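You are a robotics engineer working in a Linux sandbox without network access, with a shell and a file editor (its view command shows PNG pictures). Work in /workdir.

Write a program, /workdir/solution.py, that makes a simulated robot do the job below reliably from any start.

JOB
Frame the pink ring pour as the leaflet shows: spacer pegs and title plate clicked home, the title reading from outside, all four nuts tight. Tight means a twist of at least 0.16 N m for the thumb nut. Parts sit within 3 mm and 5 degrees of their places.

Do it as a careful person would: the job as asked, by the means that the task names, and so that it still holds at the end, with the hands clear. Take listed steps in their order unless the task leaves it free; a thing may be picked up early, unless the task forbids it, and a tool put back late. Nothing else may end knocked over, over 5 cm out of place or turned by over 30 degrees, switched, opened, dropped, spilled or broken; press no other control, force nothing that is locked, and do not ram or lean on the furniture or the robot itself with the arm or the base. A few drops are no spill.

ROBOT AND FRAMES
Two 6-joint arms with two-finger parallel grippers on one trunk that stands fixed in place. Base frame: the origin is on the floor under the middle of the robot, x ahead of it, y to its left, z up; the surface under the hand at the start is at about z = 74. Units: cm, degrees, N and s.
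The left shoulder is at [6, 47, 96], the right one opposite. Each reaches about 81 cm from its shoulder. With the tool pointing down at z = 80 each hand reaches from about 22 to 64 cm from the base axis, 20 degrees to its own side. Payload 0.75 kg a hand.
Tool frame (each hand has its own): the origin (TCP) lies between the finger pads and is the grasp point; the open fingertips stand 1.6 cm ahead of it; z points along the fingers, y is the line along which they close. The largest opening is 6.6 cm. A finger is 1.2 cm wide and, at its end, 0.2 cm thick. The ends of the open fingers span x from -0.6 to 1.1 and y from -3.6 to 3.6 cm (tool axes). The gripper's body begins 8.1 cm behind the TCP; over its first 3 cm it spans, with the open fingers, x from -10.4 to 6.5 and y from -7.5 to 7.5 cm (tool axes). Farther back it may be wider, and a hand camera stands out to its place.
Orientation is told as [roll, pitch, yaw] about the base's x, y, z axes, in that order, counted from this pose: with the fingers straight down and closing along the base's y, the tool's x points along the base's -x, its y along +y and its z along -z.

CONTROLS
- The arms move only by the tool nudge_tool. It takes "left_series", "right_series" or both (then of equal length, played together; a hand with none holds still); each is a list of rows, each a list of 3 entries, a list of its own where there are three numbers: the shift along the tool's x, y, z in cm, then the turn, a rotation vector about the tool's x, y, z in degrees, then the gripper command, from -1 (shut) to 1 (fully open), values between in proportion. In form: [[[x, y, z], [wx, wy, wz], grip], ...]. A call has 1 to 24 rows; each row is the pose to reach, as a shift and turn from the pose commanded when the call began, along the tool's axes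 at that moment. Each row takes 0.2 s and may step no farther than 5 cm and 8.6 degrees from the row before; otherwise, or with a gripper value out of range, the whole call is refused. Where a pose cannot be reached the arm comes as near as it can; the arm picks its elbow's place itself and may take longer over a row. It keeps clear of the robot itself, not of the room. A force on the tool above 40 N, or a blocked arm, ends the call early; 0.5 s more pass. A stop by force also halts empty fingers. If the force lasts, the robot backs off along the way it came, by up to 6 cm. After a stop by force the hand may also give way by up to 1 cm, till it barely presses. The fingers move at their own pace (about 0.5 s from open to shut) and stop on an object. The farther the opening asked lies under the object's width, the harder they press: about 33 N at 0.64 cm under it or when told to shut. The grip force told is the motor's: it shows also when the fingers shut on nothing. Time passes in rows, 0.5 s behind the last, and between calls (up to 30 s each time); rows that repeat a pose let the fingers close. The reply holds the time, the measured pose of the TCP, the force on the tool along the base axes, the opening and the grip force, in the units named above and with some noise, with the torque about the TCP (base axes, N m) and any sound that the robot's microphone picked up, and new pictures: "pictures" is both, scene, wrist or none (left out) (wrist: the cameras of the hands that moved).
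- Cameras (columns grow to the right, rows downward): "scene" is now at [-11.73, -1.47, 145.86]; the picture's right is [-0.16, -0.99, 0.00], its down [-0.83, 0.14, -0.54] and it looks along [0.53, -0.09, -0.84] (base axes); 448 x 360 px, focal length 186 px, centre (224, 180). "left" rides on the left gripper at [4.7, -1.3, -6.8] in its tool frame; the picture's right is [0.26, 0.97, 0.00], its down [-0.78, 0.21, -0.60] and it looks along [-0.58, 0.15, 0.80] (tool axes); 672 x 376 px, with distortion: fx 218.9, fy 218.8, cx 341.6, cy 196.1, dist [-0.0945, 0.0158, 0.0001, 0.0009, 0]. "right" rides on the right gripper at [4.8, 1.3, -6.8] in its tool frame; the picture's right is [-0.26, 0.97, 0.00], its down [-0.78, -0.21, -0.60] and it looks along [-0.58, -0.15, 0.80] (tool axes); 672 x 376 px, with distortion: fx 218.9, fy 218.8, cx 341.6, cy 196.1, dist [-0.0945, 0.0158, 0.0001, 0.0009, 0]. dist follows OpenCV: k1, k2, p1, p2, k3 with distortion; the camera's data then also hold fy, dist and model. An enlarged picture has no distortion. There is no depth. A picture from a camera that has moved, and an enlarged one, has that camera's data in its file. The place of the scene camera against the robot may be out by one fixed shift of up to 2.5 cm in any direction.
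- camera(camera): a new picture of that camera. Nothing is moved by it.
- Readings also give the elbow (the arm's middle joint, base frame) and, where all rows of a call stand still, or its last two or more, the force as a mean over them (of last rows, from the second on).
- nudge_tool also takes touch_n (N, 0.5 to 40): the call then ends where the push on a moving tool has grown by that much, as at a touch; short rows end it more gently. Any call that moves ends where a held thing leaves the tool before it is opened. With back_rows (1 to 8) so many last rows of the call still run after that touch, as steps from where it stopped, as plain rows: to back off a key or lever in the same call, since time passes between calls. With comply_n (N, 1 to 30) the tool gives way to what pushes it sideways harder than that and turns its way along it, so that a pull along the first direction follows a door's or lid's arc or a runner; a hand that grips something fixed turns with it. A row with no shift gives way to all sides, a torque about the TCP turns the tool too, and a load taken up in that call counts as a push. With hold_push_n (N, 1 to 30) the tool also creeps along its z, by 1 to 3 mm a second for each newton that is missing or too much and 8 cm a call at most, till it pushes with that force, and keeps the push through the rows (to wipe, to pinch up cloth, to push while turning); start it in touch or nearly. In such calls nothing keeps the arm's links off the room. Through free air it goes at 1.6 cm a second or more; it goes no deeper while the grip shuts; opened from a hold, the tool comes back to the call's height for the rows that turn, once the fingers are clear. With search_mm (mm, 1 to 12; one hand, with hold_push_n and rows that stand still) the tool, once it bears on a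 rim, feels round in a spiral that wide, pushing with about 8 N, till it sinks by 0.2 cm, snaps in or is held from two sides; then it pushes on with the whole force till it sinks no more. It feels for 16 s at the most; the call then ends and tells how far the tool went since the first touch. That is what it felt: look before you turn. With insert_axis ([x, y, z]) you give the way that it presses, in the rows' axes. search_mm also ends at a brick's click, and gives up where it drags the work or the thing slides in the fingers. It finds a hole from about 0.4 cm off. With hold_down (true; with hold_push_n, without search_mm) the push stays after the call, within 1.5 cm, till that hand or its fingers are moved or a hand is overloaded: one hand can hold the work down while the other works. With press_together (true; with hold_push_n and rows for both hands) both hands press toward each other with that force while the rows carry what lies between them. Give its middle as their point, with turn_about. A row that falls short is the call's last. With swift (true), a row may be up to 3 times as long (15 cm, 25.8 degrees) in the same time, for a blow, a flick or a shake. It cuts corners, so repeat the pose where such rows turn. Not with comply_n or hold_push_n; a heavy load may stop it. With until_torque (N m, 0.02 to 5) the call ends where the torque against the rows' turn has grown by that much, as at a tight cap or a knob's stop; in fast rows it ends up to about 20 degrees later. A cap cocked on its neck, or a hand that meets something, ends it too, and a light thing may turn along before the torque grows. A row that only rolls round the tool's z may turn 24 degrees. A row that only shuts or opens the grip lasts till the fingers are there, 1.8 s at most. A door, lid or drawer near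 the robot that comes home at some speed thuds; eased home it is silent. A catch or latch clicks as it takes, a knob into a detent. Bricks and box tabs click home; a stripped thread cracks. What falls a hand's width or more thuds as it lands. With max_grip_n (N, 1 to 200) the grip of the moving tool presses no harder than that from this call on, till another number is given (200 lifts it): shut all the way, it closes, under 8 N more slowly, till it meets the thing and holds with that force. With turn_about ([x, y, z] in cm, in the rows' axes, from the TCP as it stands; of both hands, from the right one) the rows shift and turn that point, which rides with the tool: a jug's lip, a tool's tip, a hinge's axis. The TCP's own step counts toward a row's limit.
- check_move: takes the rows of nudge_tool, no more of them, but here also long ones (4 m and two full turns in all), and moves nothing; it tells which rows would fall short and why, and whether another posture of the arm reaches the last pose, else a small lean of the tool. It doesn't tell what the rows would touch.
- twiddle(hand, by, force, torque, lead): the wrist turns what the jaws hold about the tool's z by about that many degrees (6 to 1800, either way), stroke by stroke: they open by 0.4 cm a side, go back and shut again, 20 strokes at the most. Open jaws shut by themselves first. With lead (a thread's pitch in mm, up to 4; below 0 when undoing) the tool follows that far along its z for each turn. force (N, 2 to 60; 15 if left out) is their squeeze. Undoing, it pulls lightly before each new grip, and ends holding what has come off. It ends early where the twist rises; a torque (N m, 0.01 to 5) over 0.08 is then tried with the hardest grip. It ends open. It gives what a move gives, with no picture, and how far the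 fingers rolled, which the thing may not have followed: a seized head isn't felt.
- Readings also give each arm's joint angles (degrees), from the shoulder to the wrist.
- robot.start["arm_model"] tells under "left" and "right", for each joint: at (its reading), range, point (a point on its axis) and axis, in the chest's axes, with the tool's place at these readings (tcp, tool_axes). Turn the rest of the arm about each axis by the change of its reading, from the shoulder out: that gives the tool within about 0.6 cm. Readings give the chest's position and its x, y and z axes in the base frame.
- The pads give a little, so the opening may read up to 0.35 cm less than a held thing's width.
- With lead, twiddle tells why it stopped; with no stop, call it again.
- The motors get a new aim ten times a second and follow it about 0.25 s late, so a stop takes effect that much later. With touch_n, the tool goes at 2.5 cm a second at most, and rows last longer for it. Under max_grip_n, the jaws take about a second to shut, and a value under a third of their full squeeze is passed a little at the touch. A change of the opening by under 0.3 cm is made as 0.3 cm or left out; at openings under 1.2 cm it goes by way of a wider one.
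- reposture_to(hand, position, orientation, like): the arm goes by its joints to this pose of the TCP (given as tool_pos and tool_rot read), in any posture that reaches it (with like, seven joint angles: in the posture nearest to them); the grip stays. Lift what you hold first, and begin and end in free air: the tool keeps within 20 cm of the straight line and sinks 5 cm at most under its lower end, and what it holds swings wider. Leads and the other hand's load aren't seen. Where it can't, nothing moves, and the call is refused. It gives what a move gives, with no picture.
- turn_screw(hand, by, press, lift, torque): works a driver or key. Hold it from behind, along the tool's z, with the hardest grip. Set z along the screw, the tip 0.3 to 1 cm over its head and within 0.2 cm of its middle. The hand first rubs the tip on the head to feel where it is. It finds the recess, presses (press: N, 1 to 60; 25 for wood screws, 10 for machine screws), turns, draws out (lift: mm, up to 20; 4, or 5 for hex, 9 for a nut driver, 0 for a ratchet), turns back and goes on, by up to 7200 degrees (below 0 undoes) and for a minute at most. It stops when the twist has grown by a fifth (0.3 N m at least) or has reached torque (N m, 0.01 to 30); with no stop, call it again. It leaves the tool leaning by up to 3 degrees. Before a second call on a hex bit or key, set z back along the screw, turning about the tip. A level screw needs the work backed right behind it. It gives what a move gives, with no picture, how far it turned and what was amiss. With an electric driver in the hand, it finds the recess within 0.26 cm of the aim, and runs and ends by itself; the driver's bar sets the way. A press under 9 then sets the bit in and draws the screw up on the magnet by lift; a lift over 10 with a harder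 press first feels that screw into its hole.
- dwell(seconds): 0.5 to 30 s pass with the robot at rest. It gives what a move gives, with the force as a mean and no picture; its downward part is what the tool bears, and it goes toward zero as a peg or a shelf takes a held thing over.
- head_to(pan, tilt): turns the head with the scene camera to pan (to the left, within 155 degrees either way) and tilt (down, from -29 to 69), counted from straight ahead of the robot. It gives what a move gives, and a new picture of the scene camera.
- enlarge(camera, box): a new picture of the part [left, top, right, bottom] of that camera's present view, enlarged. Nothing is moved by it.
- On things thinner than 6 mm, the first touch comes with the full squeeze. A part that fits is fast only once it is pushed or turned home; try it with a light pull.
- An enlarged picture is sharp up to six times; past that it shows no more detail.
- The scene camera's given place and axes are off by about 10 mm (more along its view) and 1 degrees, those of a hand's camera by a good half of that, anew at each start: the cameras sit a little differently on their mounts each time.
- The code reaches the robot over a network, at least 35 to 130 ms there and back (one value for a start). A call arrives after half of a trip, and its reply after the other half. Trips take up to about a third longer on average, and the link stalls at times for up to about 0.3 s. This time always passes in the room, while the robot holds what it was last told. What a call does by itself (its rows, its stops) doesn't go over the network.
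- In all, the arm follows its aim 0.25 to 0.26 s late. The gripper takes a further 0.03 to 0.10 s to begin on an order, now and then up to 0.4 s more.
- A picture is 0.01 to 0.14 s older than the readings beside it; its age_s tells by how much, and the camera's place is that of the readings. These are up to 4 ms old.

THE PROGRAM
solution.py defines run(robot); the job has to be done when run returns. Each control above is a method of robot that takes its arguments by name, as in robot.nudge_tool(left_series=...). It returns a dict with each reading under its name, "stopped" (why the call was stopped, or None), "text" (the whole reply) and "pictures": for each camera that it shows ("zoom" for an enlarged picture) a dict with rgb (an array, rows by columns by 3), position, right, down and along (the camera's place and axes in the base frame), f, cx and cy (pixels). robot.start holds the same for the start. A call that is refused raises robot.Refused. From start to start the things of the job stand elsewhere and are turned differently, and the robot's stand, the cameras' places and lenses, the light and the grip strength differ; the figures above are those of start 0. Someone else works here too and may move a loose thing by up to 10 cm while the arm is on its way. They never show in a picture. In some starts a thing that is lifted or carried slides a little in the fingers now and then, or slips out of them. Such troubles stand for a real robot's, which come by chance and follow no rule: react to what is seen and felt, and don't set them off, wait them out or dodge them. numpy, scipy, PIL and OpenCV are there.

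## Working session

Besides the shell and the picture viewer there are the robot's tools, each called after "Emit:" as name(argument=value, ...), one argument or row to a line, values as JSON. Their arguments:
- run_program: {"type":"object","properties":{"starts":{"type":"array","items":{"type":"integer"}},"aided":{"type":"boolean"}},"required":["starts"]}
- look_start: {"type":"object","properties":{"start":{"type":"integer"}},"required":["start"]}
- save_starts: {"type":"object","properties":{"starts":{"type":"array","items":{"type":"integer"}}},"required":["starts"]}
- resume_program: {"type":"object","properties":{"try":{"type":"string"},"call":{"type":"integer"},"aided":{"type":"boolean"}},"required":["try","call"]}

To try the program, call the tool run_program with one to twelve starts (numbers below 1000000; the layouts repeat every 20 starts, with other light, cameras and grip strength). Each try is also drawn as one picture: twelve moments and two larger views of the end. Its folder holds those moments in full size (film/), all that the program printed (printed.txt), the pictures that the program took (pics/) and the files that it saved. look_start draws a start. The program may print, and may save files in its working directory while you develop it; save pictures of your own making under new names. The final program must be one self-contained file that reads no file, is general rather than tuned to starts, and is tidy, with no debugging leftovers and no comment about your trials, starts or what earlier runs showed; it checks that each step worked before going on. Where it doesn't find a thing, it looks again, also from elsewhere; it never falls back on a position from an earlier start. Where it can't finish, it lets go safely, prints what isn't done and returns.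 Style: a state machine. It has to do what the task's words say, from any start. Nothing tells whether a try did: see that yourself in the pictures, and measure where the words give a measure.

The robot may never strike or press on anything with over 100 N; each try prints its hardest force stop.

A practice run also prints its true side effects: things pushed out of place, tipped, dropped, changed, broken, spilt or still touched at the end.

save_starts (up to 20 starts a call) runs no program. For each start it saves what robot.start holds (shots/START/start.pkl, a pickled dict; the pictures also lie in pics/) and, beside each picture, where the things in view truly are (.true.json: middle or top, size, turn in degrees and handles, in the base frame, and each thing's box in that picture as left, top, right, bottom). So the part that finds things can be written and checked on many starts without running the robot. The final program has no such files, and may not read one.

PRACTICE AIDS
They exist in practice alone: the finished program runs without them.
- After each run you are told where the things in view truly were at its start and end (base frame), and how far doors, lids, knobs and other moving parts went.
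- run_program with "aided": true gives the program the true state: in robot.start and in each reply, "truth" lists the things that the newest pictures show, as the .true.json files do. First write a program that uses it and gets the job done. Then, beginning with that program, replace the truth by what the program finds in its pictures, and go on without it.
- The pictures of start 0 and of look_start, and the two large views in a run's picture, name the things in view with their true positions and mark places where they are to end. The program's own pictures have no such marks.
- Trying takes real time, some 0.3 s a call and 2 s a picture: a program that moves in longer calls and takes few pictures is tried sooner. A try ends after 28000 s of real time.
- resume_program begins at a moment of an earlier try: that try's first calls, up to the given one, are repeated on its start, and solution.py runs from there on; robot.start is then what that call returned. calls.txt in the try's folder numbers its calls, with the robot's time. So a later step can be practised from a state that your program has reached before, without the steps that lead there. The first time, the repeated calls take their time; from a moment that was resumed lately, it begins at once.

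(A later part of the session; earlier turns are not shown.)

View /workdir/v/a.png

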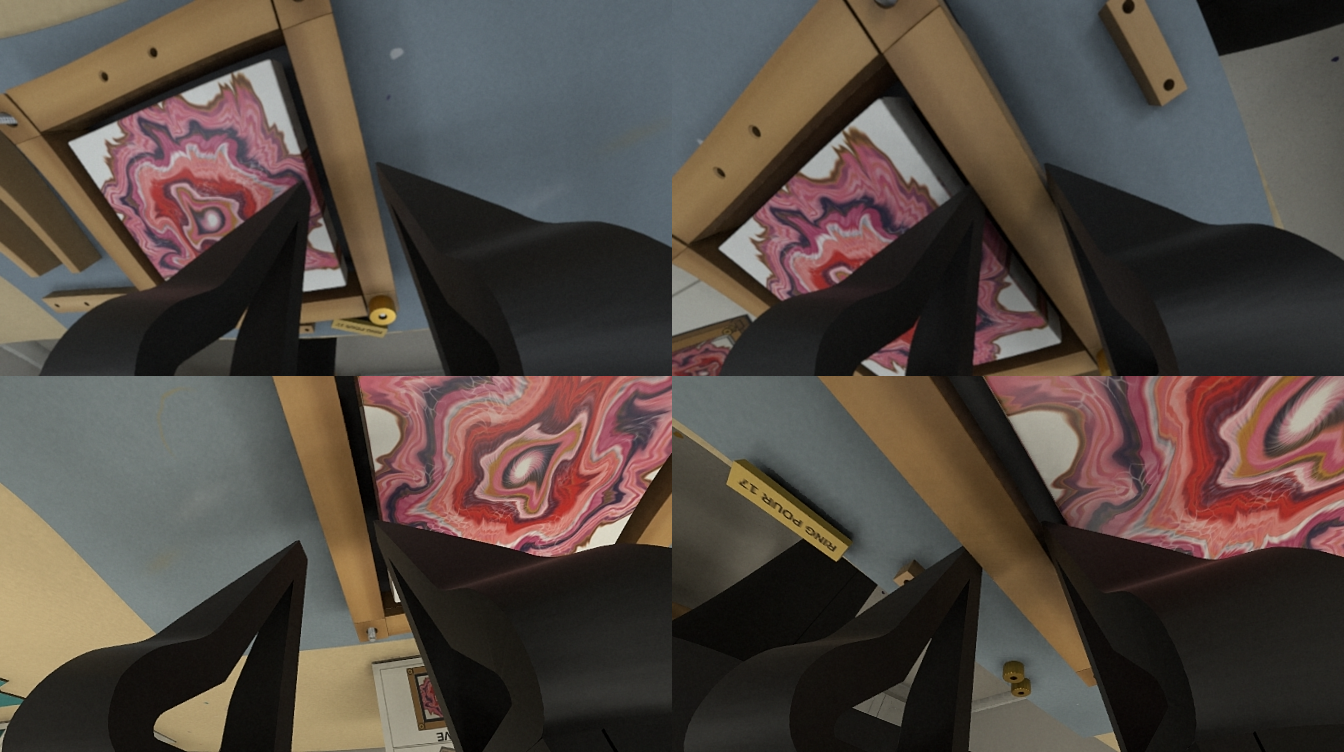

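```bash
cd /workdir && ls && wc -l src/* && cat src/a_geometry.py src/b_vision.py
```

```text
__pycache__
an1.py
an10.py
an11.py
an12.py
an13.py
an14.py
an2.py
an3.py
an4.py
an5.py
an6.py
an7.py
an8.py
an9.py
base0.py
cal.pkl
kin0.py
lib.py
lib0.py
mk.sh
mont.py
pics
runs
sh.py
shots
solution.py
src
src_v1
start0
sysid.pkl
t1.py
t10.py
t11.py
t2.py
t3.py
t4.py
t5.py
t6.py
t7.py
t8.py
t9.py
tab.py
tab2.py
v
vis0.py
x1.py
   120 src/a_geometry.py
   295 src/b_vision.py
   312 src/c_arm.py
   121 src/d_shapes.py
   179 src/dev.py
   107 src/e_survey.py
   138 src/f_finding.py
   134 src/g_bench.py
   237 src/h_hands.py
   106 src/i_turning.py
   240 src/j_fitting.py
   247 src/k_job.py
  2236 total
"""Frame the pink ring pour as the leaflet shows.

Lengths are in cm and angles in degrees. Poses are 4 x 4 matrices in the base frame.
"""
import re

import cv2
import numpy as np
from scipy.optimize import least_squares
from scipy.spatial import ConvexHull
from scipy.spatial.transform import Rotation


class Setback(Exception):
    """A step did not work out. The state machine lets go, looks again and retries."""


# ---------------------------------------------------------------------------- geometry

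UP = np.array([0.0, 0.0, 1.0])
TOOL_DOWN = np.diag([-1.0, 1.0, -1.0])


def pose(R=None, p=(0, 0, 0)):
    T = np.eye(4)
    T[:3, 3] = p
    if R is not None:
        T[:3, :3] = R
    return T


def shift(x=0.0, y=0.0, z=0.0):
    return pose(None, (x, y, z))


def inverse(T):
    return pose(T[:3, :3].T, -T[:3, :3].T @ T[:3, 3])


def apply(T, points):
    return np.asarray(points, float) @ T[:3, :3].T + T[:3, 3]


def unit(v):
    return v / np.maximum(np.linalg.norm(v, axis=-1, keepdims=True), 1e-9)


def turn(vector):
    return Rotation.from_rotvec(np.array(vector, float), degrees=True).as_matrix()


def turn_of(T):
    return Rotation.from_matrix(T[:3, :3]).as_rotvec(degrees=True)


def twist(x):
    """The pose made of a shift x[:3] and a rotation vector x[3:]."""
    return pose(turn(x[3:]), x[:3])


def twist_of(T):
    return np.r_[T[:3, 3], turn_of(T)]


def rot_y(angle):
    c, s = np.cos(np.radians(angle)), np.sin(np.radians(angle))
    return np.array([[c, 0, s], [0, 1, 0], [-s, 0, c]])


def rot_z(angle):
    c, s = np.cos(np.radians(angle)), np.sin(np.radians(angle))
    return np.array([[c, -s, 0], [s, c, 0], [0, 0, 1]])


def heading(v):
    return np.degrees(np.arctan2(v[1], v[0]))


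def yaw_of(T):
    return heading(T[:3, 0])


def tilt_of(T):
    return np.degrees(np.arccos(np.clip(T[2, 2], -1, 1)))


def wrap(angle, period=360):
    return (angle + period / 2) % period - period / 2


def flat(x, y, z, yaw=0.0):
    return pose(rot_z(yaw), (x, y, z))


def levelled(T, z):
    return flat(T[0, 3], T[1, 3], z, yaw_of(T))


def lean(azimuth, angle):
    """The rotation that swings a downward direction by `angle` toward `azimuth`."""
    return turn(rot_z(azimuth) @ [0, -angle, 0])


def distance(A, B):
    """How far apart two poses are, seen from above."""
    return float(np.hypot(*(A[:2, 3] - B[:2, 3])))


def angle_between(A, B):
    return np.degrees(np.arccos(np.clip(((A[:3, :3] * B[:3, :3]).sum() - 1) / 2, -1, 1)))


def near(A, B, length, angle):
    return distance(A, B) < length and angle_between(A, B) < angle


def between(A, B, share):
    return pose(A[:3, :3] @ turn(share * turn_of(inverse(A) @ B)), A[:3, 3] + share * (B[:3, 3] - A[:3, 3]))


# ---------------------------------------------------------------------------- pictures and outline fitting

DARK, LIGHT, WARM, BLUISH = (-0.6, -0.6, -0.6), (0.6, 0.6, 0.6), (0.7, 0, -0.7), (0, 0, 1)


class Picture:
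    """A picture with its lens model, the camera's pose, and the solids that hide part of the view."""

    def __init__(self, data):
        self.rgb = data["rgb"]
        self.smooth = cv2.GaussianBlur(self.rgb.astype(np.float32), (0, 0), 0.7)
        self.focal = np.array([data["f"], data.get("fy", data["f"])])
        self.centre = np.array([data["cx"], data["cy"]]) - 0.5
        self.lens = data.get("dist", np.zeros(5))
        U, _, V = np.linalg.svd(np.stack([data["right"], data["down"], data["along"]], 1))
        self.told = pose(U @ V, data["position"])
        self.camera = self.told
        self.blockers = []

    def _distort(self, x):
        k1, k2, p1, p2 = self.lens[:4]
        a, b = x[..., :1], x[..., 1:]
        r2 = np.minimum(a * a + b * b, 4.5)
        skew = np.concatenate([2 * p1 * a * b + p2 * (r2 + 2 * a * a), p1 * (r2 + 2 * b * b) + 2 * p2 * a * b], -1)
        return (x * (1 + k1 * r2 + k2 * r2 * r2) + skew) * self.focal + self.centre

    def pixels(self, points):
        local = apply(inverse(self.camera), points)
        return self._distort(local[..., :2] / np.maximum(local[..., 2:], 0.1))

    def rays(self, pixels):
        pixels = np.asarray(pixels, float)
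        x = (pixels - self.centre) / self.focal
        for _ in range(12):
            x = x + (pixels - self._distort(x)) / self.focal
        return unit(np.concatenate([x, np.ones_like(x[..., :1])], -1)) @ self.camera[:3, :3].T

    def on_level(self, pixels, z):
        """Where the rays through these pixels meet the height z."""
        rays, eye = self.rays(pixels), self.camera[:3, 3]
        return eye + rays * (z - eye[2]) / rays[..., 2:]

    def shows(self, points, margin=3):
        local, pixels = apply(inverse(self.camera), points), self.pixels(points)
        ahead = (local[..., 2] > 1) & (np.hypot(local[..., 0], local[..., 1]) < 2.1 * local[..., 2])
        size = np.array(self.rgb.shape[1::-1])
        return ahead & ((pixels > margin) & (pixels < size - 1 - margin)).all(-1)

    def unblocked(self, points, others=(), margin=0.08):
        free = self.shows(points)
        for solids, T in list(self.blockers) + list(others):
            local, eye = apply(inverse(T), points), apply(inverse(T), self.camera[:3, 3])
            for solid in solids:
                free &= ~solid.hides(local, eye, margin)
        return free

    def sample(self, pixels, image=None):
        grid = pixels.astype(np.float32).reshape(-1, pixels.shape[-2], 2)
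        image = self.smooth if image is None else image
        values = cv2.remap(image, grid[..., 0], grid[..., 1], cv2.INTER_LINEAR, borderMode=cv2.BORDER_REPLICATE)
        return values.reshape(*pixels.shape[:-1], -1)

    def colours(self, points):
        return self.sample(self.pixels(points))


def outside(excess):
    """The signed distance to a solid, from how far a point lies beyond each pair of its faces."""
    return np.linalg.norm(np.maximum(excess, 0), axis=-1) + np.minimum(excess.max(-1), 0)


def least_gap(points, solids, limit=3.0):
    """For each set of points (last but one axis), its distance to the nearest of some posed shapes."""
    least = np.full(points.shape[:-2], limit)
    cloud = points.reshape(-1, 3)
    middle = (cloud.min(0) + cloud.max(0)) / 2
    radius = np.linalg.norm(cloud - middle, axis=1).max()
    for shape, T in solids:
        close = [solid for solid in shape if solid.gap(apply(inverse(T), middle)) < radius + limit]
        local = apply(inverse(T), points) if close else None
        for solid in close:
            least = np.minimum(least, solid.gap(local).min(-1))
    return least


class Box:
    """A block. `edges` gives rows of point, direction and whether the point is on the silhouette."""

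    def __init__(self, low, high, tone=None, step=0.5, creases=True):
        self.low, self.high = np.array(low, float), np.array(high, float)
        self.middle, self.tone, self.step, self.creases = (self.low + self.high) / 2, tone, step, creases

    def edges(self, eye):
        rows = [np.zeros((0, 7))]
        faces = [((lo, e < lo), (hi, e > hi)) for lo, hi, e in zip(self.low, self.high, eye)]
        for a in range(3):
            b, c = (a + 1) % 3, (a + 2) % 3
            length = self.high[a] - self.low[a]
            n = max(2, int(length / self.step + 0.3))
            for at_b, seen_b in faces[b]:
                for at_c, seen_c in faces[c]:
                    if seen_b != seen_c or (seen_b and self.creases):
                        row = np.zeros((n, 7))
                        row[:, a] = self.low[a] + (np.arange(n) + 0.5) / n * length
                        row[:, [b, c, 3 + a, 6]] = at_b, at_c, 1, seen_b != seen_c
                        rows.append(row)
        return np.concatenate(rows)

    def hides(self, points, eye, margin=-0.02):
        way = eye - points
        way = np.where(abs(way) < 1e-9, 1e-9, way)
        a, b = (self.low - margin - points) / way, (self.high + margin - points) / way
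        return np.maximum(np.minimum(a, b).max(1), 0) < np.minimum(np.maximum(a, b).min(1), 1)

    def gap(self, points):
        return outside(abs(points - self.middle) - (self.high - self.low) / 2)

    def placed(self, T):
        """This block, shifted and turned by quarter turns."""
        corners = apply(T, [self.low, self.high])
        return Box(corners.min(0), corners.max(0), self.tone, self.step, self.creases)


class Cone:
    """An upright cylinder or blunt cone; with equal heights, a circle drawn on a face."""

    def __init__(self, xy, heights, radii, tone=None, count=24, rims=(True, True), step=0.25):
        self.foot = np.array([*xy, 0.0])
        self.heights, self.radii = np.broadcast_to(heights, 2), np.broadcast_to(radii, 2)
        self.middle, self.tone, self.rims, self.step = self.foot + UP * self.heights.mean(), tone, rims, step
        self.length = self.heights[1] - self.heights[0]
        self.slope = (self.radii[1] - self.radii[0]) / self.length if self.length else 0.0
        angles = (np.arange(count) + 0.5) * 2 * np.pi / count
        self.spokes = np.stack([np.cos(angles), np.sin(angles), 0 * angles], 1)

    def edges(self, eye):
        eye, solid = eye - self.foot, self.length > 0
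        radius_at_eye = self.radii[0] + self.slope * (eye[2] - self.heights[0])
        front = (self.spokes @ eye > radius_at_eye) & solid
        caps = (eye[2] < self.heights[0], eye[2] > self.heights[1])
        rows = [np.zeros((0, 7))]
        for end in (0, 1)[0 if solid else 1:]:
            if self.rims[end]:
                rim = self.foot + self.spokes * self.radii[end] + UP * self.heights[end]
                rows.append(np.column_stack([rim, np.cross(UP, self.spokes), front != caps[end]])[front | caps[end]])
        away = np.hypot(eye[0], eye[1])
        if solid and self.step and away > abs(radius_at_eye):
            n = max(2, int(self.length / self.step + 0.3))
            for sign in (-1, 1):
                angle = np.arctan2(eye[1], eye[0]) + sign * np.arccos(radius_at_eye / away)
                a, b = self.foot + np.outer(self.radii, [np.cos(angle), np.sin(angle), 0]) + np.outer(self.heights, UP)
                line = a + (np.arange(n)[:, None] + 0.5) / n * (b - a)
                rows.append(np.column_stack([line, np.tile(unit(b - a), (n, 1)), np.ones(n)]))
        return np.concatenate(rows)

    def hides(self, points, eye, margin=-0.025):
        hit = np.zeros(len(points), bool)
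        if self.length <= 0:
            return hit
        way, points = eye - points, points - self.foot
        rise = np.where(abs(way[:, 2]) < 1e-9, 1e-9, way[:, 2])
        a, b = (self.heights[0] - margin - points[:, 2]) / rise, (self.heights[1] + margin - points[:, 2]) / rise
        first, last = np.maximum(np.minimum(a, b), 0), np.minimum(np.maximum(a, b), 1)
        radius, growth = self.radii[0] + margin + self.slope * (points[:, 2] - self.heights[0]), self.slope * rise
        square = (way[:, :2] ** 2).sum(1) - growth ** 2
        nearest = (radius * growth - (points[:, :2] * way[:, :2]).sum(1)) / np.where(abs(square) < 1e-9, 1e-9, square)
        for t in (first, last, np.clip(nearest, first, last)):
            hit |= np.linalg.norm(points[:, :2] + t[:, None] * way[:, :2], axis=1) < radius + growth * t
        return hit & (first < last)

    def gap(self, points):
        x, y, z = np.moveaxis(points - self.middle, -1, 0)
        radius = self.radii.mean() + self.slope * np.clip(z, -self.length / 2, self.length / 2)
        return outside(np.stack([np.hypot(x, y) - radius, abs(z) - self.length / 2], -1))

    def placed(self, T):
        return Cone(apply(T, self.foot)[:2], self.heights + T[2, 3], self.radii, self.tone, len(self.spokes),
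                    self.rims, self.step)


class Hull:
    """A convex solid that only hides other things."""

    def __init__(self, corners):
        self.planes = np.unique(ConvexHull(corners).equations.round(6), axis=0)

    def hides(self, points, eye, margin=0.0):
        outside = points @ self.planes[:, :3].T + self.planes[:, 3] - margin
        rate = (eye - points) @ self.planes[:, :3].T
        rate = np.where(abs(rate) < 1e-9, 1e-9, rate)
        t = -outside / rate
        return np.maximum(np.where(rate < 0, t, -9).max(1), 0) < np.minimum(np.where(rate > 0, t, 9).min(1), 1)


class Outline:
    """The visible edge points of a shape in one picture, with their inward normals in pixels."""

    def __init__(self, picture, shape, T, others=()):
        eye = apply(inverse(T), picture.camera[:3, 3])
        rows = [solid.edges(eye) for solid in shape]
        owner = np.concatenate([np.full(len(r), i) for i, r in enumerate(rows)])
        rows = np.concatenate(rows)
        self.kept = picture.unblocked(apply(T, rows[:, :3]), others)
        for i, solid in enumerate(shape):
            self.kept &= ~solid.hides(rows[:, :3], eye) | (owner == i)
        rows, self.owner = rows[self.kept], owner[self.kept]
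        self.picture, self.points = picture, rows[:, :3]
        self.pixels = picture.pixels(apply(T, self.points))
        self.along = unit(picture.pixels(apply(T, self.points + 0.01 * rows[:, 3:6])) - self.pixels)
        normals = self.along[:, ::-1] * [-1, 1]
        middles = np.array([solid.middle for solid in shape])[self.owner]
        inward = picture.pixels(apply(T, self.points + 0.01 * unit(middles - self.points))) - self.pixels
        self.normals = normals * np.where((normals * inward).sum(1) < 0, -1, 1)[:, None]
        self.tones = np.array([solid.tone or (0, 0, 0) for solid in shape])[self.owner] * rows[:, 6:]

    def strength(self, steps):
        """How strong colour steps are, with little credit for those that go against a solid's tone."""
        return np.linalg.norm(steps, axis=-1) * np.where((steps * self.tones[:, None]).sum(-1) < 0, 0.1, 1)

    def seek(self, reach):
        """Find, within `reach` pixels of each point, the edge that it belongs to."""
        offsets = np.arange(-reach - 2, reach + 2.1, 0.5)
        line = self.pixels[:, None] + offsets[None, :, None] * self.normals[:, None]
        values = sum(self.picture.sample(line + k * self.along[:, None]) for k in (-0.7, 0, 0.7)) / 3
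        offsets, step = offsets[2:-2], self.strength(values[:, 3:-1] - values[:, 1:-3])
        inner = step[:, 1:-1]
        peaks = (inner >= step[:, :-2]) & (inner > step[:, 2:])
        score = peaks * np.sqrt(np.minimum(inner, 30)) * np.exp(-0.5 * (offsets[1:-1] / (0.7 * reach)) ** 2)
        best, each = score.argmax(1) + 1, np.arange(len(score))
        a, b, c = step[each, best - 1], step[each, best], step[each, best + 1]
        found = offsets[best] + np.clip(0.25 * (a - c) / np.minimum(a - 2 * b + c, -1e-6), -0.3, 0.3)
        self.found = self.pixels + found[:, None] * self.normals
        self.weights = np.where(score.max(1) > 0, np.clip((b - 2) / 5, 0, 1), 0)

    def misses(self, T):
        return ((self.picture.pixels(apply(T, self.points)) - self.found) * self.normals).sum(1)


class Fit:
    """The pose of a shape that best matches the edges in some pictures.

    `freedom` tells how far the pose may stray from the guess: three shifts and three turns in its own axes.
    `quality` is the share of the visible outline that lies on an edge.
    """

    def __init__(self, pictures, shape, guess, freedom, reaches=(8, 5, 3, 2, 2), others=()):
        stiffness, x = np.diag(1 / np.array(freedom, float) ** 2), np.zeros(6)
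        self.pose, self.quality, self.count, self.outlines = guess, 0.0, 0, []
        for reach in reaches:
            outlines = [Outline(picture, shape, guess @ twist(x), others) for picture in pictures]
            outlines = [outline for outline in outlines if len(outline.points)]
            if sum(len(outline.points) for outline in outlines) < 8:
                return
            for outline in outlines:
                outline.seek(reach)
            trust = np.concatenate([outline.weights for outline in outlines])

            def misses(change):
                T = guess @ twist(change)
                return np.concatenate([outline.misses(T) for outline in outlines])

            miss = misses(x)
            slopes = np.stack([(misses(x + 1e-3 * axis) - miss) / 1e-3 for axis in np.eye(6)], 1)
            for _ in range(5):
                weights = trust / (1 + (miss / (0.3 * reach)) ** 2) ** 2
                normal = slopes.T @ (slopes * weights[:, None]) + stiffness
                step = -np.linalg.solve(normal, slopes.T @ (weights * miss) + stiffness @ x)
                x, miss = x + step, miss + slopes @ step
        self.pose, self.outlines, self.spread = guess @ twist(x), outlines, np.linalg.inv(normal)
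        self.matched = (abs(miss) < 1.2) & (trust > 0.3)
        self.owner = np.concatenate([outline.owner for outline in outlines])
        self.quality, self.count = self.matched.mean(), len(miss)


def slide_to_edges(picture, shape, guess, reach, others=(), keep_level=True):
    """Shift a guess by up to `reach` pixels to where its outline covers the strongest edges."""
    outline = Outline(picture, shape, guess, others)
    if len(outline.points) < 8:
        return guess
    image = cv2.GaussianBlur(picture.smooth, (0, 0), 1.5)
    steps = np.arange(-reach, reach + 1, 2.0)
    offsets = np.stack(np.meshgrid(steps, steps), -1).reshape(-1, 2)
    places = outline.pixels[:, None] + offsets[None]
    slopes = sum(picture.sample(places, cv2.Sobel(image, -1, 1 - k, k) / 8) * outline.normals[:, None, k:k + 1]
                 for k in (0, 1))
    offset = offsets[np.minimum(outline.strength(slopes), 6).mean(0).argmax()]
    middle = apply(guess, outline.points.mean(0))
    goal = picture.pixels(middle) + offset
    if keep_level:
        return shift(*(picture.on_level(goal, middle[2]) - middle)) @ guess
    eye = picture.camera[:3, 3]
    swing = turn(np.degrees(np.cross(unit(middle - eye), picture.rays(goal))))
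    return pose(swing, eye - swing @ eye) @ guess
```

```bash
cd /workdir && cat src/c_arm.py src/d_shapes.py
```

```text
# ---------------------------------------------------------------------------- arms

LIMITS = np.array([[-170, 170], [-100, 67], [21, 174], [-170, 170], [-100, 122], [-170, 170]])
FRICTION = np.array([0.21, 0.72, 0.33, 0.08, 0.08, 0.18])
STIFFNESS = np.array([350.0, 370, 350, 90, 100, 90])  # N cm for each degree
UPPER_ARM, FOREARM, HAND = np.array([6.0, 0, 30]), 30.0, 20.0
MOUNTS = {"left": twist([4.755, -1.262, -6.769, -31.163, -23.97, 72.403]),
          "right": twist([4.755, 1.244, -6.756, -25.679, -33.346, 100.768])}
WIDEST = 6.6
TIP = np.array([0.25, 0.0, 1.6])
FINGER = np.array([(x, y, z) for z, xs, ys in ((1.65, (-0.3, 0.85), (0, 0.2)), (-4.0, (-2.5, 2.5), (0.5, 2.5)),
                                                (-5.5, (-2.9, 2.9), (0.65, 2.8)), (-7.3, (-2.1, 2.1), (0.7, 2.8)))
                   for x in xs for y in ys])
SLIDE = Box((-2.1, -7.6, -10.2), (2.1, 7.6, -7.3))


def hand_solids(width):
    return [Hull((FINGER + [0, width / 2, 0]) * [1, side, 1]) for side in (-1, 1)] + [SLIDE]


def hand_points(width):
    """Points on the hand's surface: its fingers, their slide, the camera and the motor."""
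    points = []
    for z in (1.6, 1.1, 0.5, -0.2, -1, -1.8, -2.6, -3.3, -4):
        share = (1.65 - z) / 5.65
        for x in np.linspace(-0.3 - 2.2 * share, 0.85 + 1.65 * share, 3 + int(4 * share)):
            points += [(x, side * (width / 2 + y), z) for side in (-1, 1) for y in (0.5 * share, 0.2 + 2.3 * share)]
    for xs, ys, z in (((-2.1, 0, 2.1), np.linspace(-7.6, 7.6, 13), -7.3), ((4, 5.2, 6.5), np.linspace(-3, 3, 6), -6.5),
                      ((-10.4, -8, -6), (-2, 0, 2), -10.3)):
        points += [(x, y, z) for x in xs for y in ys]
    return np.array(points)


def holding(point, spin=0.0, tilt=0.0):
    """The tool pose that has its fingertips round a point, leaning about the line along which they close."""
    R = rot_z(spin) @ rot_y(-tilt) @ TOOL_DOWN
    return pose(R, point - R @ TIP)


class Arm:
    """One arm, moved in true poses: its joints' zero errors, sag and friction are made up for."""

    def __init__(self, robot, name):
        self.robot, self.name, self.side = robot, name, 1 if name == "right" else -1
        self.shoulder = np.array([6.0, -47.0 * self.side, 96.0])
        self.offsets, self.mount = np.zeros(6), MOUNTS[name]
        self.play, self.trim, self.brace = np.zeros((3, 6))
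        self.grip, self.aim, self.synced, self.heard = 1.0, None, False, []
        self._read(robot.start)
        self.goal = self.tool()

    # kinematics

    def _chain(self, q):
        swing = rot_z(self.side * q[0])
        elbow = self.shoulder + swing @ rot_y(q[1]) @ UPPER_ARM
        forearm = swing @ rot_y(q[1] + q[2])
        roll = forearm @ rot_z(self.side * q[3])
        return elbow, elbow + FOREARM * forearm[:, 2], forearm, roll, roll @ rot_y(q[4]) @ rot_z(self.side * q[5])

    def forward(self, q):
        _, wrist, _, _, R = self._chain(q)
        return pose(R, wrist + HAND * R[:, 2])

    def backward(self, T, flipped=False):
        """The joints for a tool pose. Beyond its reach the arm points at the pose, stretched out."""
        wrist = T[:3, 3] - HAND * T[:3, 2] - self.shoulder
        upper, crook = np.linalg.norm(UPPER_ARM), np.arctan2(UPPER_ARM[0], UPPER_ARM[2])
        bend = np.arccos(np.clip((wrist @ wrist - upper ** 2 - FOREARM ** 2) / (2 * upper * FOREARM), -1, 1))
        lift = (np.arctan2(np.hypot(wrist[0], wrist[1]), wrist[2]) - crook
                - np.arctan2(FOREARM * np.sin(bend), upper + FOREARM * np.cos(bend)))
        lift, elbow = np.degrees([lift, bend + crook])
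        M, f = (rot_z(heading(wrist)) @ rot_y(lift + elbow)).T @ T[:3, :3], -1 if flipped else 1
        return np.array([self.side * heading(wrist), lift, elbow, self.side * heading(f * M[:2, 2]),
                         f * tilt_of(M), self.side * heading([-f * M[2, 0], f * M[2, 1]])])

    def joints_for(self, T):
        return self.backward(T) - self.offsets

    def slack(self, T):
        """How many degrees the joint nearest its limit has left at a true pose; below 0 it is out of reach."""
        true = self.backward(T)
        q = true - self.offsets
        off_body = 8 * (T[0, 3] - 10 * T[0, 2] - 24)
        return min((q - LIMITS[:, 0]).min(), (LIMITS[:, 1] - q).min(), true[2] - LIMITS[2, 0], q[4] - 12, off_body)

    def strain(self, T):
        """How awkward a pose is for this arm."""
        slack = self.slack(T)
        return np.inf if slack < 4 else max(25 - slack, 0) / 10 + (self.backward(T)[5] / 120) ** 2

    def stretch(self, T):
        """A cost for working far from the shoulder."""
        return max(np.hypot(*(T[:3, 3] - HAND * T[:3, 2] - self.shoulder)[:2]) - 52, 0) / 4

    def _sag(self, q):
        elbow, wrist, forearm, roll, R = self._chain(q)

        def load(arm, axis):
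            return np.cross(arm, -UP) @ axis / 30

        pitch, hand, camera = forearm[:, 1], 10 * R[:, 2], 5 * R[:, 0]
        return np.array([0, 0.54 + load(0.9 * (elbow - self.shoulder), pitch),
                         0.2 + load(0.45 * (wrist - elbow) + 0.5 * hand, pitch),
                         load(1.4 * hand - 0.3 * camera, self.side * forearm[:, 2]),
                         load(0.4 * hand - 0.5 * camera, roll[:, 1]) - 0.06, load(0.5 * camera, self.side * R[:, 2])])

    # readings

    def _read(self, reply):
        name = self.name
        R = Rotation.from_euler("xyz", reply[name + "_tool_rot"], degrees=True).as_matrix() @ TOOL_DOWN
        self.joints = self.backward(pose(R, reply[name + "_tool_pos"]))
        self.width, self.force = reply[name + "_width"], np.array(reply[name + "_contact_force"])
        self.stopped, self.text = reply.get("stopped"), reply.get("text", "")
        self.heard += re.findall(r"heard: (.*)", self.text)

    def call(self, control, **arguments):
        reply = getattr(self.robot, control)(**arguments)
        self._read(reply)
        return reply

    def tool(self):
        return self.forward(self.joints + self.offsets)

    def place_camera(self, picture):
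        """Give a picture of this hand its true camera pose, and the fingers that stand in its view."""
        picture.joints = self.backward(picture.told @ inverse(MOUNTS[self.name]))
        picture.tool = self.forward(picture.joints + self.offsets)
        picture.camera = picture.tool @ self.mount
        picture.blockers = [(hand_solids(picture.width), picture.tool)]
        return picture

    def _picture(self, data):
        picture = Picture(data)
        picture.width = self.width
        return self.place_camera(picture)

    def look(self):
        return self._picture(self.robot.camera(camera=self.name)["pictures"][self.name])

    def look_closer(self, wide, point, size):
        """An enlarged picture that shows about `size` cm around a point of the present view `wide`."""
        rows, columns = wide.rgb.shape[:2]
        half = np.clip(size / 2 * wide.focal[0] / np.linalg.norm(point - wide.camera[:3, 3]), 32, rows / 2)
        half = np.array([half * 1.3, half])
        centre = np.clip(wide.pixels(point), half, [columns, rows] - half)
        box = [int(v) for v in np.r_[centre - half, centre + half]]
        return self._picture(self.robot.enlarge(camera=self.name, box=box)["pictures"]["zoom"])

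    # motion

    def _command(self, q):
        return self.forward(q - self._sag(q) + FRICTION * self.play + self.trim + self.brace)

    def resync(self):
        """In free air: give the motors an aim whose value is known, at the place where the arm is."""
        self.trim[:], self.brace[:], self.goal = 0, 0, self.tool()
        self.aim = self._command(self.joints)
        angles = Rotation.from_matrix(self.aim[:3, :3] @ TOOL_DOWN).as_euler("xyz", degrees=True)
        self.call("reposture_to", hand=self.name, position=self.aim[:3, 3].tolist(), orientation=angles.tolist(),
                  like=np.insert(self.joints, 2, 0).tolist())
        self.synced = True

    def lose_aim(self):
        """After a stop the robot aims at about the pose that it reads."""
        self.trim[:], self.play[:], self.brace[:] = 0, 0, 0
        self.goal, self.aim, self.synced = self.tool(), self.forward(self.joints), False

    def _check(self):
        if self.stopped or "out of reach" in self.text:
            self.lose_aim()
            raise Setback(f"the {self.name} arm was stopped: {self.stopped or 'out of reach'}")

    def send(self, aims):
        """Play a list of commanded poses."""
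        steps = []
        for aim in aims:
            last = steps[-1] if steps else self.aim
            change = twist_of(inverse(last) @ aim)
            n = int(max(np.linalg.norm(change[:3]) / 4.8, np.linalg.norm(change[3:]) / 8.3)) + 1
            steps += [between(last, aim, (i + 1) / n) for i in range(n)]
        for first in range(0, len(steps), 24):
            batch = steps[first:first + 24]
            changes = [twist_of(inverse(self.aim) @ aim) for aim in batch]
            rows = [[change[:3].tolist(), change[3:].tolist(), self.grip] for change in changes]
            self.call("nudge_tool", **{self.name + "_series": rows})
            self.aim = batch[-1]
            self._check()

    def follow(self, path, rest=0):
        """Go through a list of true poses, one for each row, and stay at the last for `rest` more rows."""
        aims, before = [], self.joints_for(self.goal)
        for T in path:
            q = self.joints_for(T)
            self.play = np.clip(self.play + (q - before) / 0.15, -1, 1)
            aims.append(self._command(q))
            before = q
        self.goal = path[-1]
        self.send(aims + aims[-1:] * rest)

    def line(self, goal, step=2.5, swing=6.0):
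        change = twist_of(inverse(self.goal) @ goal)
        n = int(max(np.linalg.norm(change[:3]) / step, np.linalg.norm(change[3:]) / swing)) + 1
        return [between(self.goal, goal, (i + 1) / n) for i in range(n)]

    def move(self, goal, step=2.5, rest=0):
        """Go straight to a true pose."""
        self.follow(self.line(goal, step), rest)

    def _slopes(self, point):
        """How a point of the tool moves, in cm for each degree of each joint."""
        q = self.joints + self.offsets
        here = apply(self.forward(q), point)
        return np.stack([apply(self.forward(q + 0.1 * axis), point) - here for axis in np.eye(6)], 1) / 0.1

    def _steer(self, point, miss, spin):
        """Trim the aim against a miss of a point of the tool. It uses the wrist, which barely sticks."""
        slopes, change = self._slopes(point), np.zeros(6)
        error = self.joints_for(self.goal)[0] - self.joints[0]
        change[0] = error * (abs(error) > 0.25)
        change[3:5] = np.linalg.lstsq(slopes[:, 3:5], miss - slopes @ change, rcond=0.2)[0]
        spin -= turn_of(self.forward(self.joints + self.offsets + change) @ inverse(self.tool()))[2]
        change[5] = self.side * spin / min(self.goal[2, 2], -0.5)
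        self.play = np.where(abs(change) > 0.08, np.sign(change), self.play)
        self.trim = np.clip(self.trim + 0.8 * change, -2.5, 2.5)

    def line_up(self, goal, point=TIP, axis=UP, tolerance=0.06, spin_tolerance=1.5):
        """Come down an axis to a pose in small steps, steering a point of the tool. Tells how far above it ended.

        The arm never goes back up, so the friction in its big joints keeps its direction.
        """
        lift = (apply(self.goal, point) - apply(goal, point)) @ axis
        for _ in range(10):
            miss = apply(goal, point) - apply(self.tool(), point)
            above, spin = -miss @ axis, turn_of(goal @ inverse(self.tool()))[2]
            miss += above * axis
            on_line = np.linalg.norm(miss) < tolerance and abs(spin) < spin_tolerance
            if (on_line and above < 0.12) or lift < -0.8:
                break
            if above > 0.12:
                lift -= min(above, max(0.3, above / 2))
            if not on_line:
                self._steer(point, miss, spin)
            self.follow([shift(*lift * axis) @ goal], rest=2)
        return (apply(self.tool(), point) - apply(goal, point)) @ axis

    def wiggle(self, radius):
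        """Circle the fingertips twice round their goal, by the wrist alone."""
        slopes, q = np.linalg.pinv(self._slopes(TIP)[:2, 3:5], 0.2), self.joints_for(self.goal)
        offsets = [slopes @ rot_z(45 * k)[:2, 0] * radius * min(k / 6, 1) * (k < 17) for k in range(1, 19)]
        self.send([self._command(q + [0, 0, 0, *offset, 0]) for offset in offsets])

    def roll(self, angle, sink=0.0, pace=23.0, **options):
        """Turn the hand about its own axis while it sinks along it. Tells whether the torque ended the turn."""
        shares = np.linspace(0, 1, int(abs(angle) / pace) + 2)[1:]
        rows = [[[0, 0, sink * share], [0, 0, angle * share], self.grip] for share in shares.tolist()]
        self.call("nudge_tool", **{self.name + "_series": rows}, **options)
        change = twist([0, 0, sink, 0, 0, angle])
        self.aim, self.goal = self.aim @ change, self.goal @ change
        if "torque" in (self.stopped or ""):
            self.lose_aim()
            return True
        self._check()
        return False

    def push(self, force, point=TIP, rest=2):
        """Wind the joints up so that a point of the tool pushes with a force (base axes) without tilting the hand."""
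        before, after = self.brace, np.degrees(self._slopes(point)).T @ force / STIFFNESS
        aims, rows = [], int(abs(after - before).max() / 0.5) + 1
        for share in np.linspace(0, 1, rows + 1)[1:]:
            self.brace = before + share * (after - before)
            aims.append(self._command(self.joints_for(self.goal)))
        self.send(aims + aims[-1:] * rest)

    def travel(self, goal, height, rest=0, step=3.5):
        """Rise to `height`, swing round the shoulder to above the goal, and come down to it."""
        start = self.goal
        top = max(height, min(start[2, 3], goal[2, 3]))
        a, b = (shift(z=max(top - T[2, 3], 0)) @ T for T in (start, goal))
        qa, qb = self.backward(a), self.backward(b)
        n = int(max(np.linalg.norm(a[:3, 3] - b[:3, 3]) / step, abs(qa - qb).max() / (2.1 * step))) + 2
        path = self.line(a, 0.8 * step)
        for share in np.linspace(0, 1, n + 1)[1:]:
            T = self.forward(qa + share * (qb - qa))
            T[2, 3] = max(T[2, 3], a[2, 3] + share * (b[2, 3] - a[2, 3]))
            path.append(T)
        n = int(np.linalg.norm(b[:3, 3] - goal[:3, 3]) / (0.7 * step)) + 1
        path += [between(b, goal, (i + 1) / n) for i in range(n)]
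        self.trim[:] = 0
        self.follow(path, rest)

    def set_opening(self, width):
        """The fingers go to this opening during the next move."""
        self.grip = float(np.clip(2 * width / WIDEST - 1, -1, 1))

    def open_to(self, width):
        self.set_opening(width)
        self.send([self.aim] * 2)

    def withdraw(self, way=5.5):
        """Draw the fingers straight back, into free air."""
        self.move(self.goal @ shift(z=-way), 1.2, rest=3)
        if not self.synced:
            self.resync()

    def park(self):
        goal = pose(rot_z(10 * self.side) @ TOOL_DOWN, self.shoulder + [20, 0, 6])
        if distance(self.goal, goal) > 1:
            self.travel(goal, 96, step=4.5)


# ---------------------------------------------------------------------------- the kit
# Origins: the frame back's top face, a peg's disc top, a nut's top, the plate's face, a rail's and the picture's foot.

BACK_HEIGHT, STUD_TOP, STUD_AT, GROMMET_AT, RAIL_HEIGHT = 1.1, 3.8, 9.8, 4.25, 2.8
CORNERS = np.array([(-1, -1), (-1, 1), (1, 1), (1, -1)])
SLAB = [Box((-11, -11, -0.88), (11, 11, 0), DARK, 0.4)]
STUDS = ([Cone(corner * STUD_AT, (0, 3.5), 0.285, BLUISH, 8, (False, False)) for corner in CORNERS]
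         + [Cone(corner * STUD_AT, STUD_TOP, 0.2, None, 8) for corner in CORNERS])
GROMMETS = ([Cone(corner * GROMMET_AT, 0, 0.76, LIGHT, 16) for corner in CORNERS]
            + [Cone(corner * GROMMET_AT, 0, 0.37, DARK, 12) for corner in CORNERS])
BACK = SLAB + STUDS + GROMMETS
PEG = [Cone((0, 0), (-0.8, 0), 1.3, LIGHT, 40), Cone((0, 0), (0, 0.3), 0.7, None, 12, (True, False), 0),
       Cone((0, 0), (0.3, 1.1), (0.7, 0.2), None, 14, (False, True), 0.2)]
NUT = [Cone((0, 0), (-1.2, -0.1), 0.99, WARM, 32, (True, False), 0.15), Cone((0, 0), 0, 0.935, None, 32),
       Cone((0, 0), 0, 0.333, DARK, 16)]
PLATE = [Box((-0.79, -2.9, -0.49), (0.79, 2.9, 0), WARM, 0.2)]
TITLE = np.array([[mark == "#" for mark in row] for row in (
    "########...##..###...##...#######.......#######....######...###....##..########.......###....######.",
    "##.....##..##..####..##..##.....#.......##....##.###....###.###....##..##....##......#.##........##.",
    "########...##..#..##.##..##...####......########.##......##.###....##..########........##.......##..",
    "##...###...##..#...####..##.....##......##.......###....###.###....##..##..###.........##......##...",
    "##.....##..##..#....###...########......##.........#######...#######...##....##......######...##....")], np.float32)
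PAINTING = [Box((-7.6, -7.6, 0), (7.6, 7.6, 1.8), None, 0.4)]


def rail_shape(low, high):
    """A rail whose half laps lie between these heights."""
    return ([Box((-8.56, -1.2, 0), (8.56, 1.2, RAIL_HEIGHT), WARM, 0.4),
             Box((-11, -1.2, low), (-8.56, 1.2, high), WARM, 0.25), Box((8.56, -1.2, low), (11, 1.2, high), WARM, 0.25)]
            + [Cone((end * STUD_AT, 0), high, 0.44, DARK, 12) for end in (-1, 1)])


LOWER_RAIL, UPPER_RAIL = rail_shape(0, 1.37), rail_shape(1.43, RAIL_HEIGHT)
PLATE_HOLES = [Cone((side * 1.8, 0), RAIL_HEIGHT, 0.3, DARK, 12) for side in (-1, 1)]


# The work board, about the middle of the frame's place on it: its top, the racks for the small parts, the bars
# that carry the picture, the table, and the room that the leaflet behind it takes up.
BOARD = [Box((-18.5, -38, -0.6), (15, 38, 0), None, 1.0, False)]
RACKS = [Box((-11.5, 14.3, 0), (-8.9, 32.7, 0.9), WARM), Box((-16.2, -2.6, 0), (-14.8, 2.6, 0.7), WARM)]
BARS = [Box((-4.2, y - 0.6, 0), (10, y + 0.6, 2.4), WARM) for y in (20.5, 26.5)]
TABLE = [Box((-20, -90, -5), (60, 90, -0.6))]
LEAFLET = [Box((17 + 0.7 * z, -45, z), (60, 45, z + 3)) for z in range(0, 24, 3)]


class Kind:
    """A sort of part: its looks, how it may lie, and how the fingers may hold it.

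    `half` is half its length and width, `rest` the height of its origin when it stands on level ground, `turns`
    are the turns that leave it unchanged, and `tilts` the ways it may lean. Each hold is a cost, the width between
    the fingers and a tool pose in the part's axes; the fingers open `spare` wider than that. `mounting` are the
    holds by which it can be put on the frame. `lying` and `held` are the freedoms of its fits.
    """

    def __init__(self, name, shape, half, rest, turns, tilts, holds, spare, lying, held, mounting=None):
        self.name, self.shape, self.rest, self.spare = name, shape, rest, spare
        self.holds, self.mounting, self.lying, self.held = holds, mounting or holds, lying, held
        self.size, self.small = 2 * max(half) + 2.2, max(half) < 4
        xs, ys = (np.linspace(-h, h, 3 + int(h)) for h in half)
        self.footprint = np.array([(x, y, 0.3 - rest) for x in xs for y in ys])
        self.turns = [flat(0, 0, 0, angle) for angle in turns]
        self.tilts = [np.eye(4)] + [twist([0, 0, 0, *tilt]) for tilt in tilts]


def round_kind(name, shape, radius, rest, tilt, depth, mounting=None):
    tilts = [rot_z(azimuth) @ [tilt, 0, 0] for azimuth in range(0, 360, 60)]
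    holds = [((angle / 16) ** 2, 2 * radius, holding((0, 0, abs(angle) / 200 - depth), 0, angle))
             for angle in range(-32, 33, 8)]
    return Kind(name, shape, (radius, radius), rest, range(0, 360, 15), tilts, holds, 1.1,
                (1, 1, 1, 15, 15, 0.1), (0.3, 0.3, 0.3, 5, 5, 0.1), mounting)


def rail_kind(name, shape):
    holds = [(abs(tilt) / 10 + (abs(x) / 4.5) ** 2, 2.4, holding((x, 0, 1.75), 0, tilt))
             for x in (-6, -4.5, -2.5, 0, 2.5, 4.5, 6) for tilt in (-25, -12, 0, 12, 25)]
    return Kind(name, shape, (11, 1.2), 0, (0, 180), [], holds, 0.8,
                (1, 1, 0.03, 0.2, 0.2, 5), (0.3, 0.1, 0.15, 0.4, 1, 1))


def plate_hold(spin, tilt):
    """The fingertips stay above the plate's underside, so that they can push it home."""
    return holding((0, 0, 0.5 * np.sin(np.radians(abs(tilt))) - 0.47), spin, tilt)


NUT_GRIP = pose(TOOL_DOWN, (0, 0, 0.75))
PEGS = round_kind("spacer peg", PEG, 1.3, 1.5, 33, 0.62)
NUTS = round_kind("thumb nut", NUT, 1.0, 1.2, 25, 0.85, [(0, 2.0, NUT_GRIP)])
PLATES = Kind("title plate", PLATE, (0.8, 2.9), 1.1, (0,), [(0, roll, 0) for roll in (-55, -30, 30, 55)],
              [((tilt / 16) ** 2, 1.58, plate_hold(spin, tilt)) for spin in (-90, 90) for tilt in range(-32, 33, 8)]
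              + [(1.5 + (tilt / 20) ** 2, 5.8, plate_hold(spin, tilt)) for spin in (0, 180) for tilt in range(-48, 49, 8)],
              0.8, (1, 1, 1, 15, 15, 10), (0.3, 0.3, 0.3, 5, 5, 3))
DRILLED_RAILS, LOWER_RAILS = rail_kind("drilled rail", LOWER_RAIL), rail_kind("lower rail", LOWER_RAIL)
UPPER_RAILS = rail_kind("upper rail", UPPER_RAIL)
PAINTINGS = Kind("picture", PAINTING, (7.6, 7.6), 0, (0,), [], [], WIDEST, (1, 1, 0.3, 2, 2, 3), (1, 1, 0.5, 4, 2, 3))


class Thing:
    def __init__(self, kind, T):
        self.kind, self.pose = kind, T

    def solid(self):
        return self.kind.shape, self.pose


class Seat:
    """A place on the frame back for a part of some kind."""

    def __init__(self, kind, x, y, z, yaw=0):
        self.kind, self.pose = kind, flat(x, y, z, yaw)


PEG_SEATS = [Seat(PEGS, *corner * GROMMET_AT, 0.8) for corner in CORNERS[::-1]]
PAINTING_SEAT = Seat(PAINTINGS, 0, 0, 0.8)
LOWER_SEATS = [Seat(DRILLED_RAILS, -STUD_AT, 0, 0, 90), Seat(LOWER_RAILS, STUD_AT, 0, 0, 90)]
UPPER_SEATS = [Seat(UPPER_RAILS, 0, side * STUD_AT, 0) for side in (-1, 1)]
NUT_SEATS = [Seat(NUTS, *corner * STUD_AT, RAIL_HEIGHT + 1.2) for corner in CORNERS]
PLATE_SEAT = Seat(PLATES, -STUD_AT, 0, RAIL_HEIGHT + 0.5)
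STEPS = [PEG_SEATS, [PAINTING_SEAT], LOWER_SEATS, UPPER_SEATS, NUT_SEATS, [PLATE_SEAT]]  # in the leaflet's order
SEATS = [seat for step in STEPS for seat in step]
```

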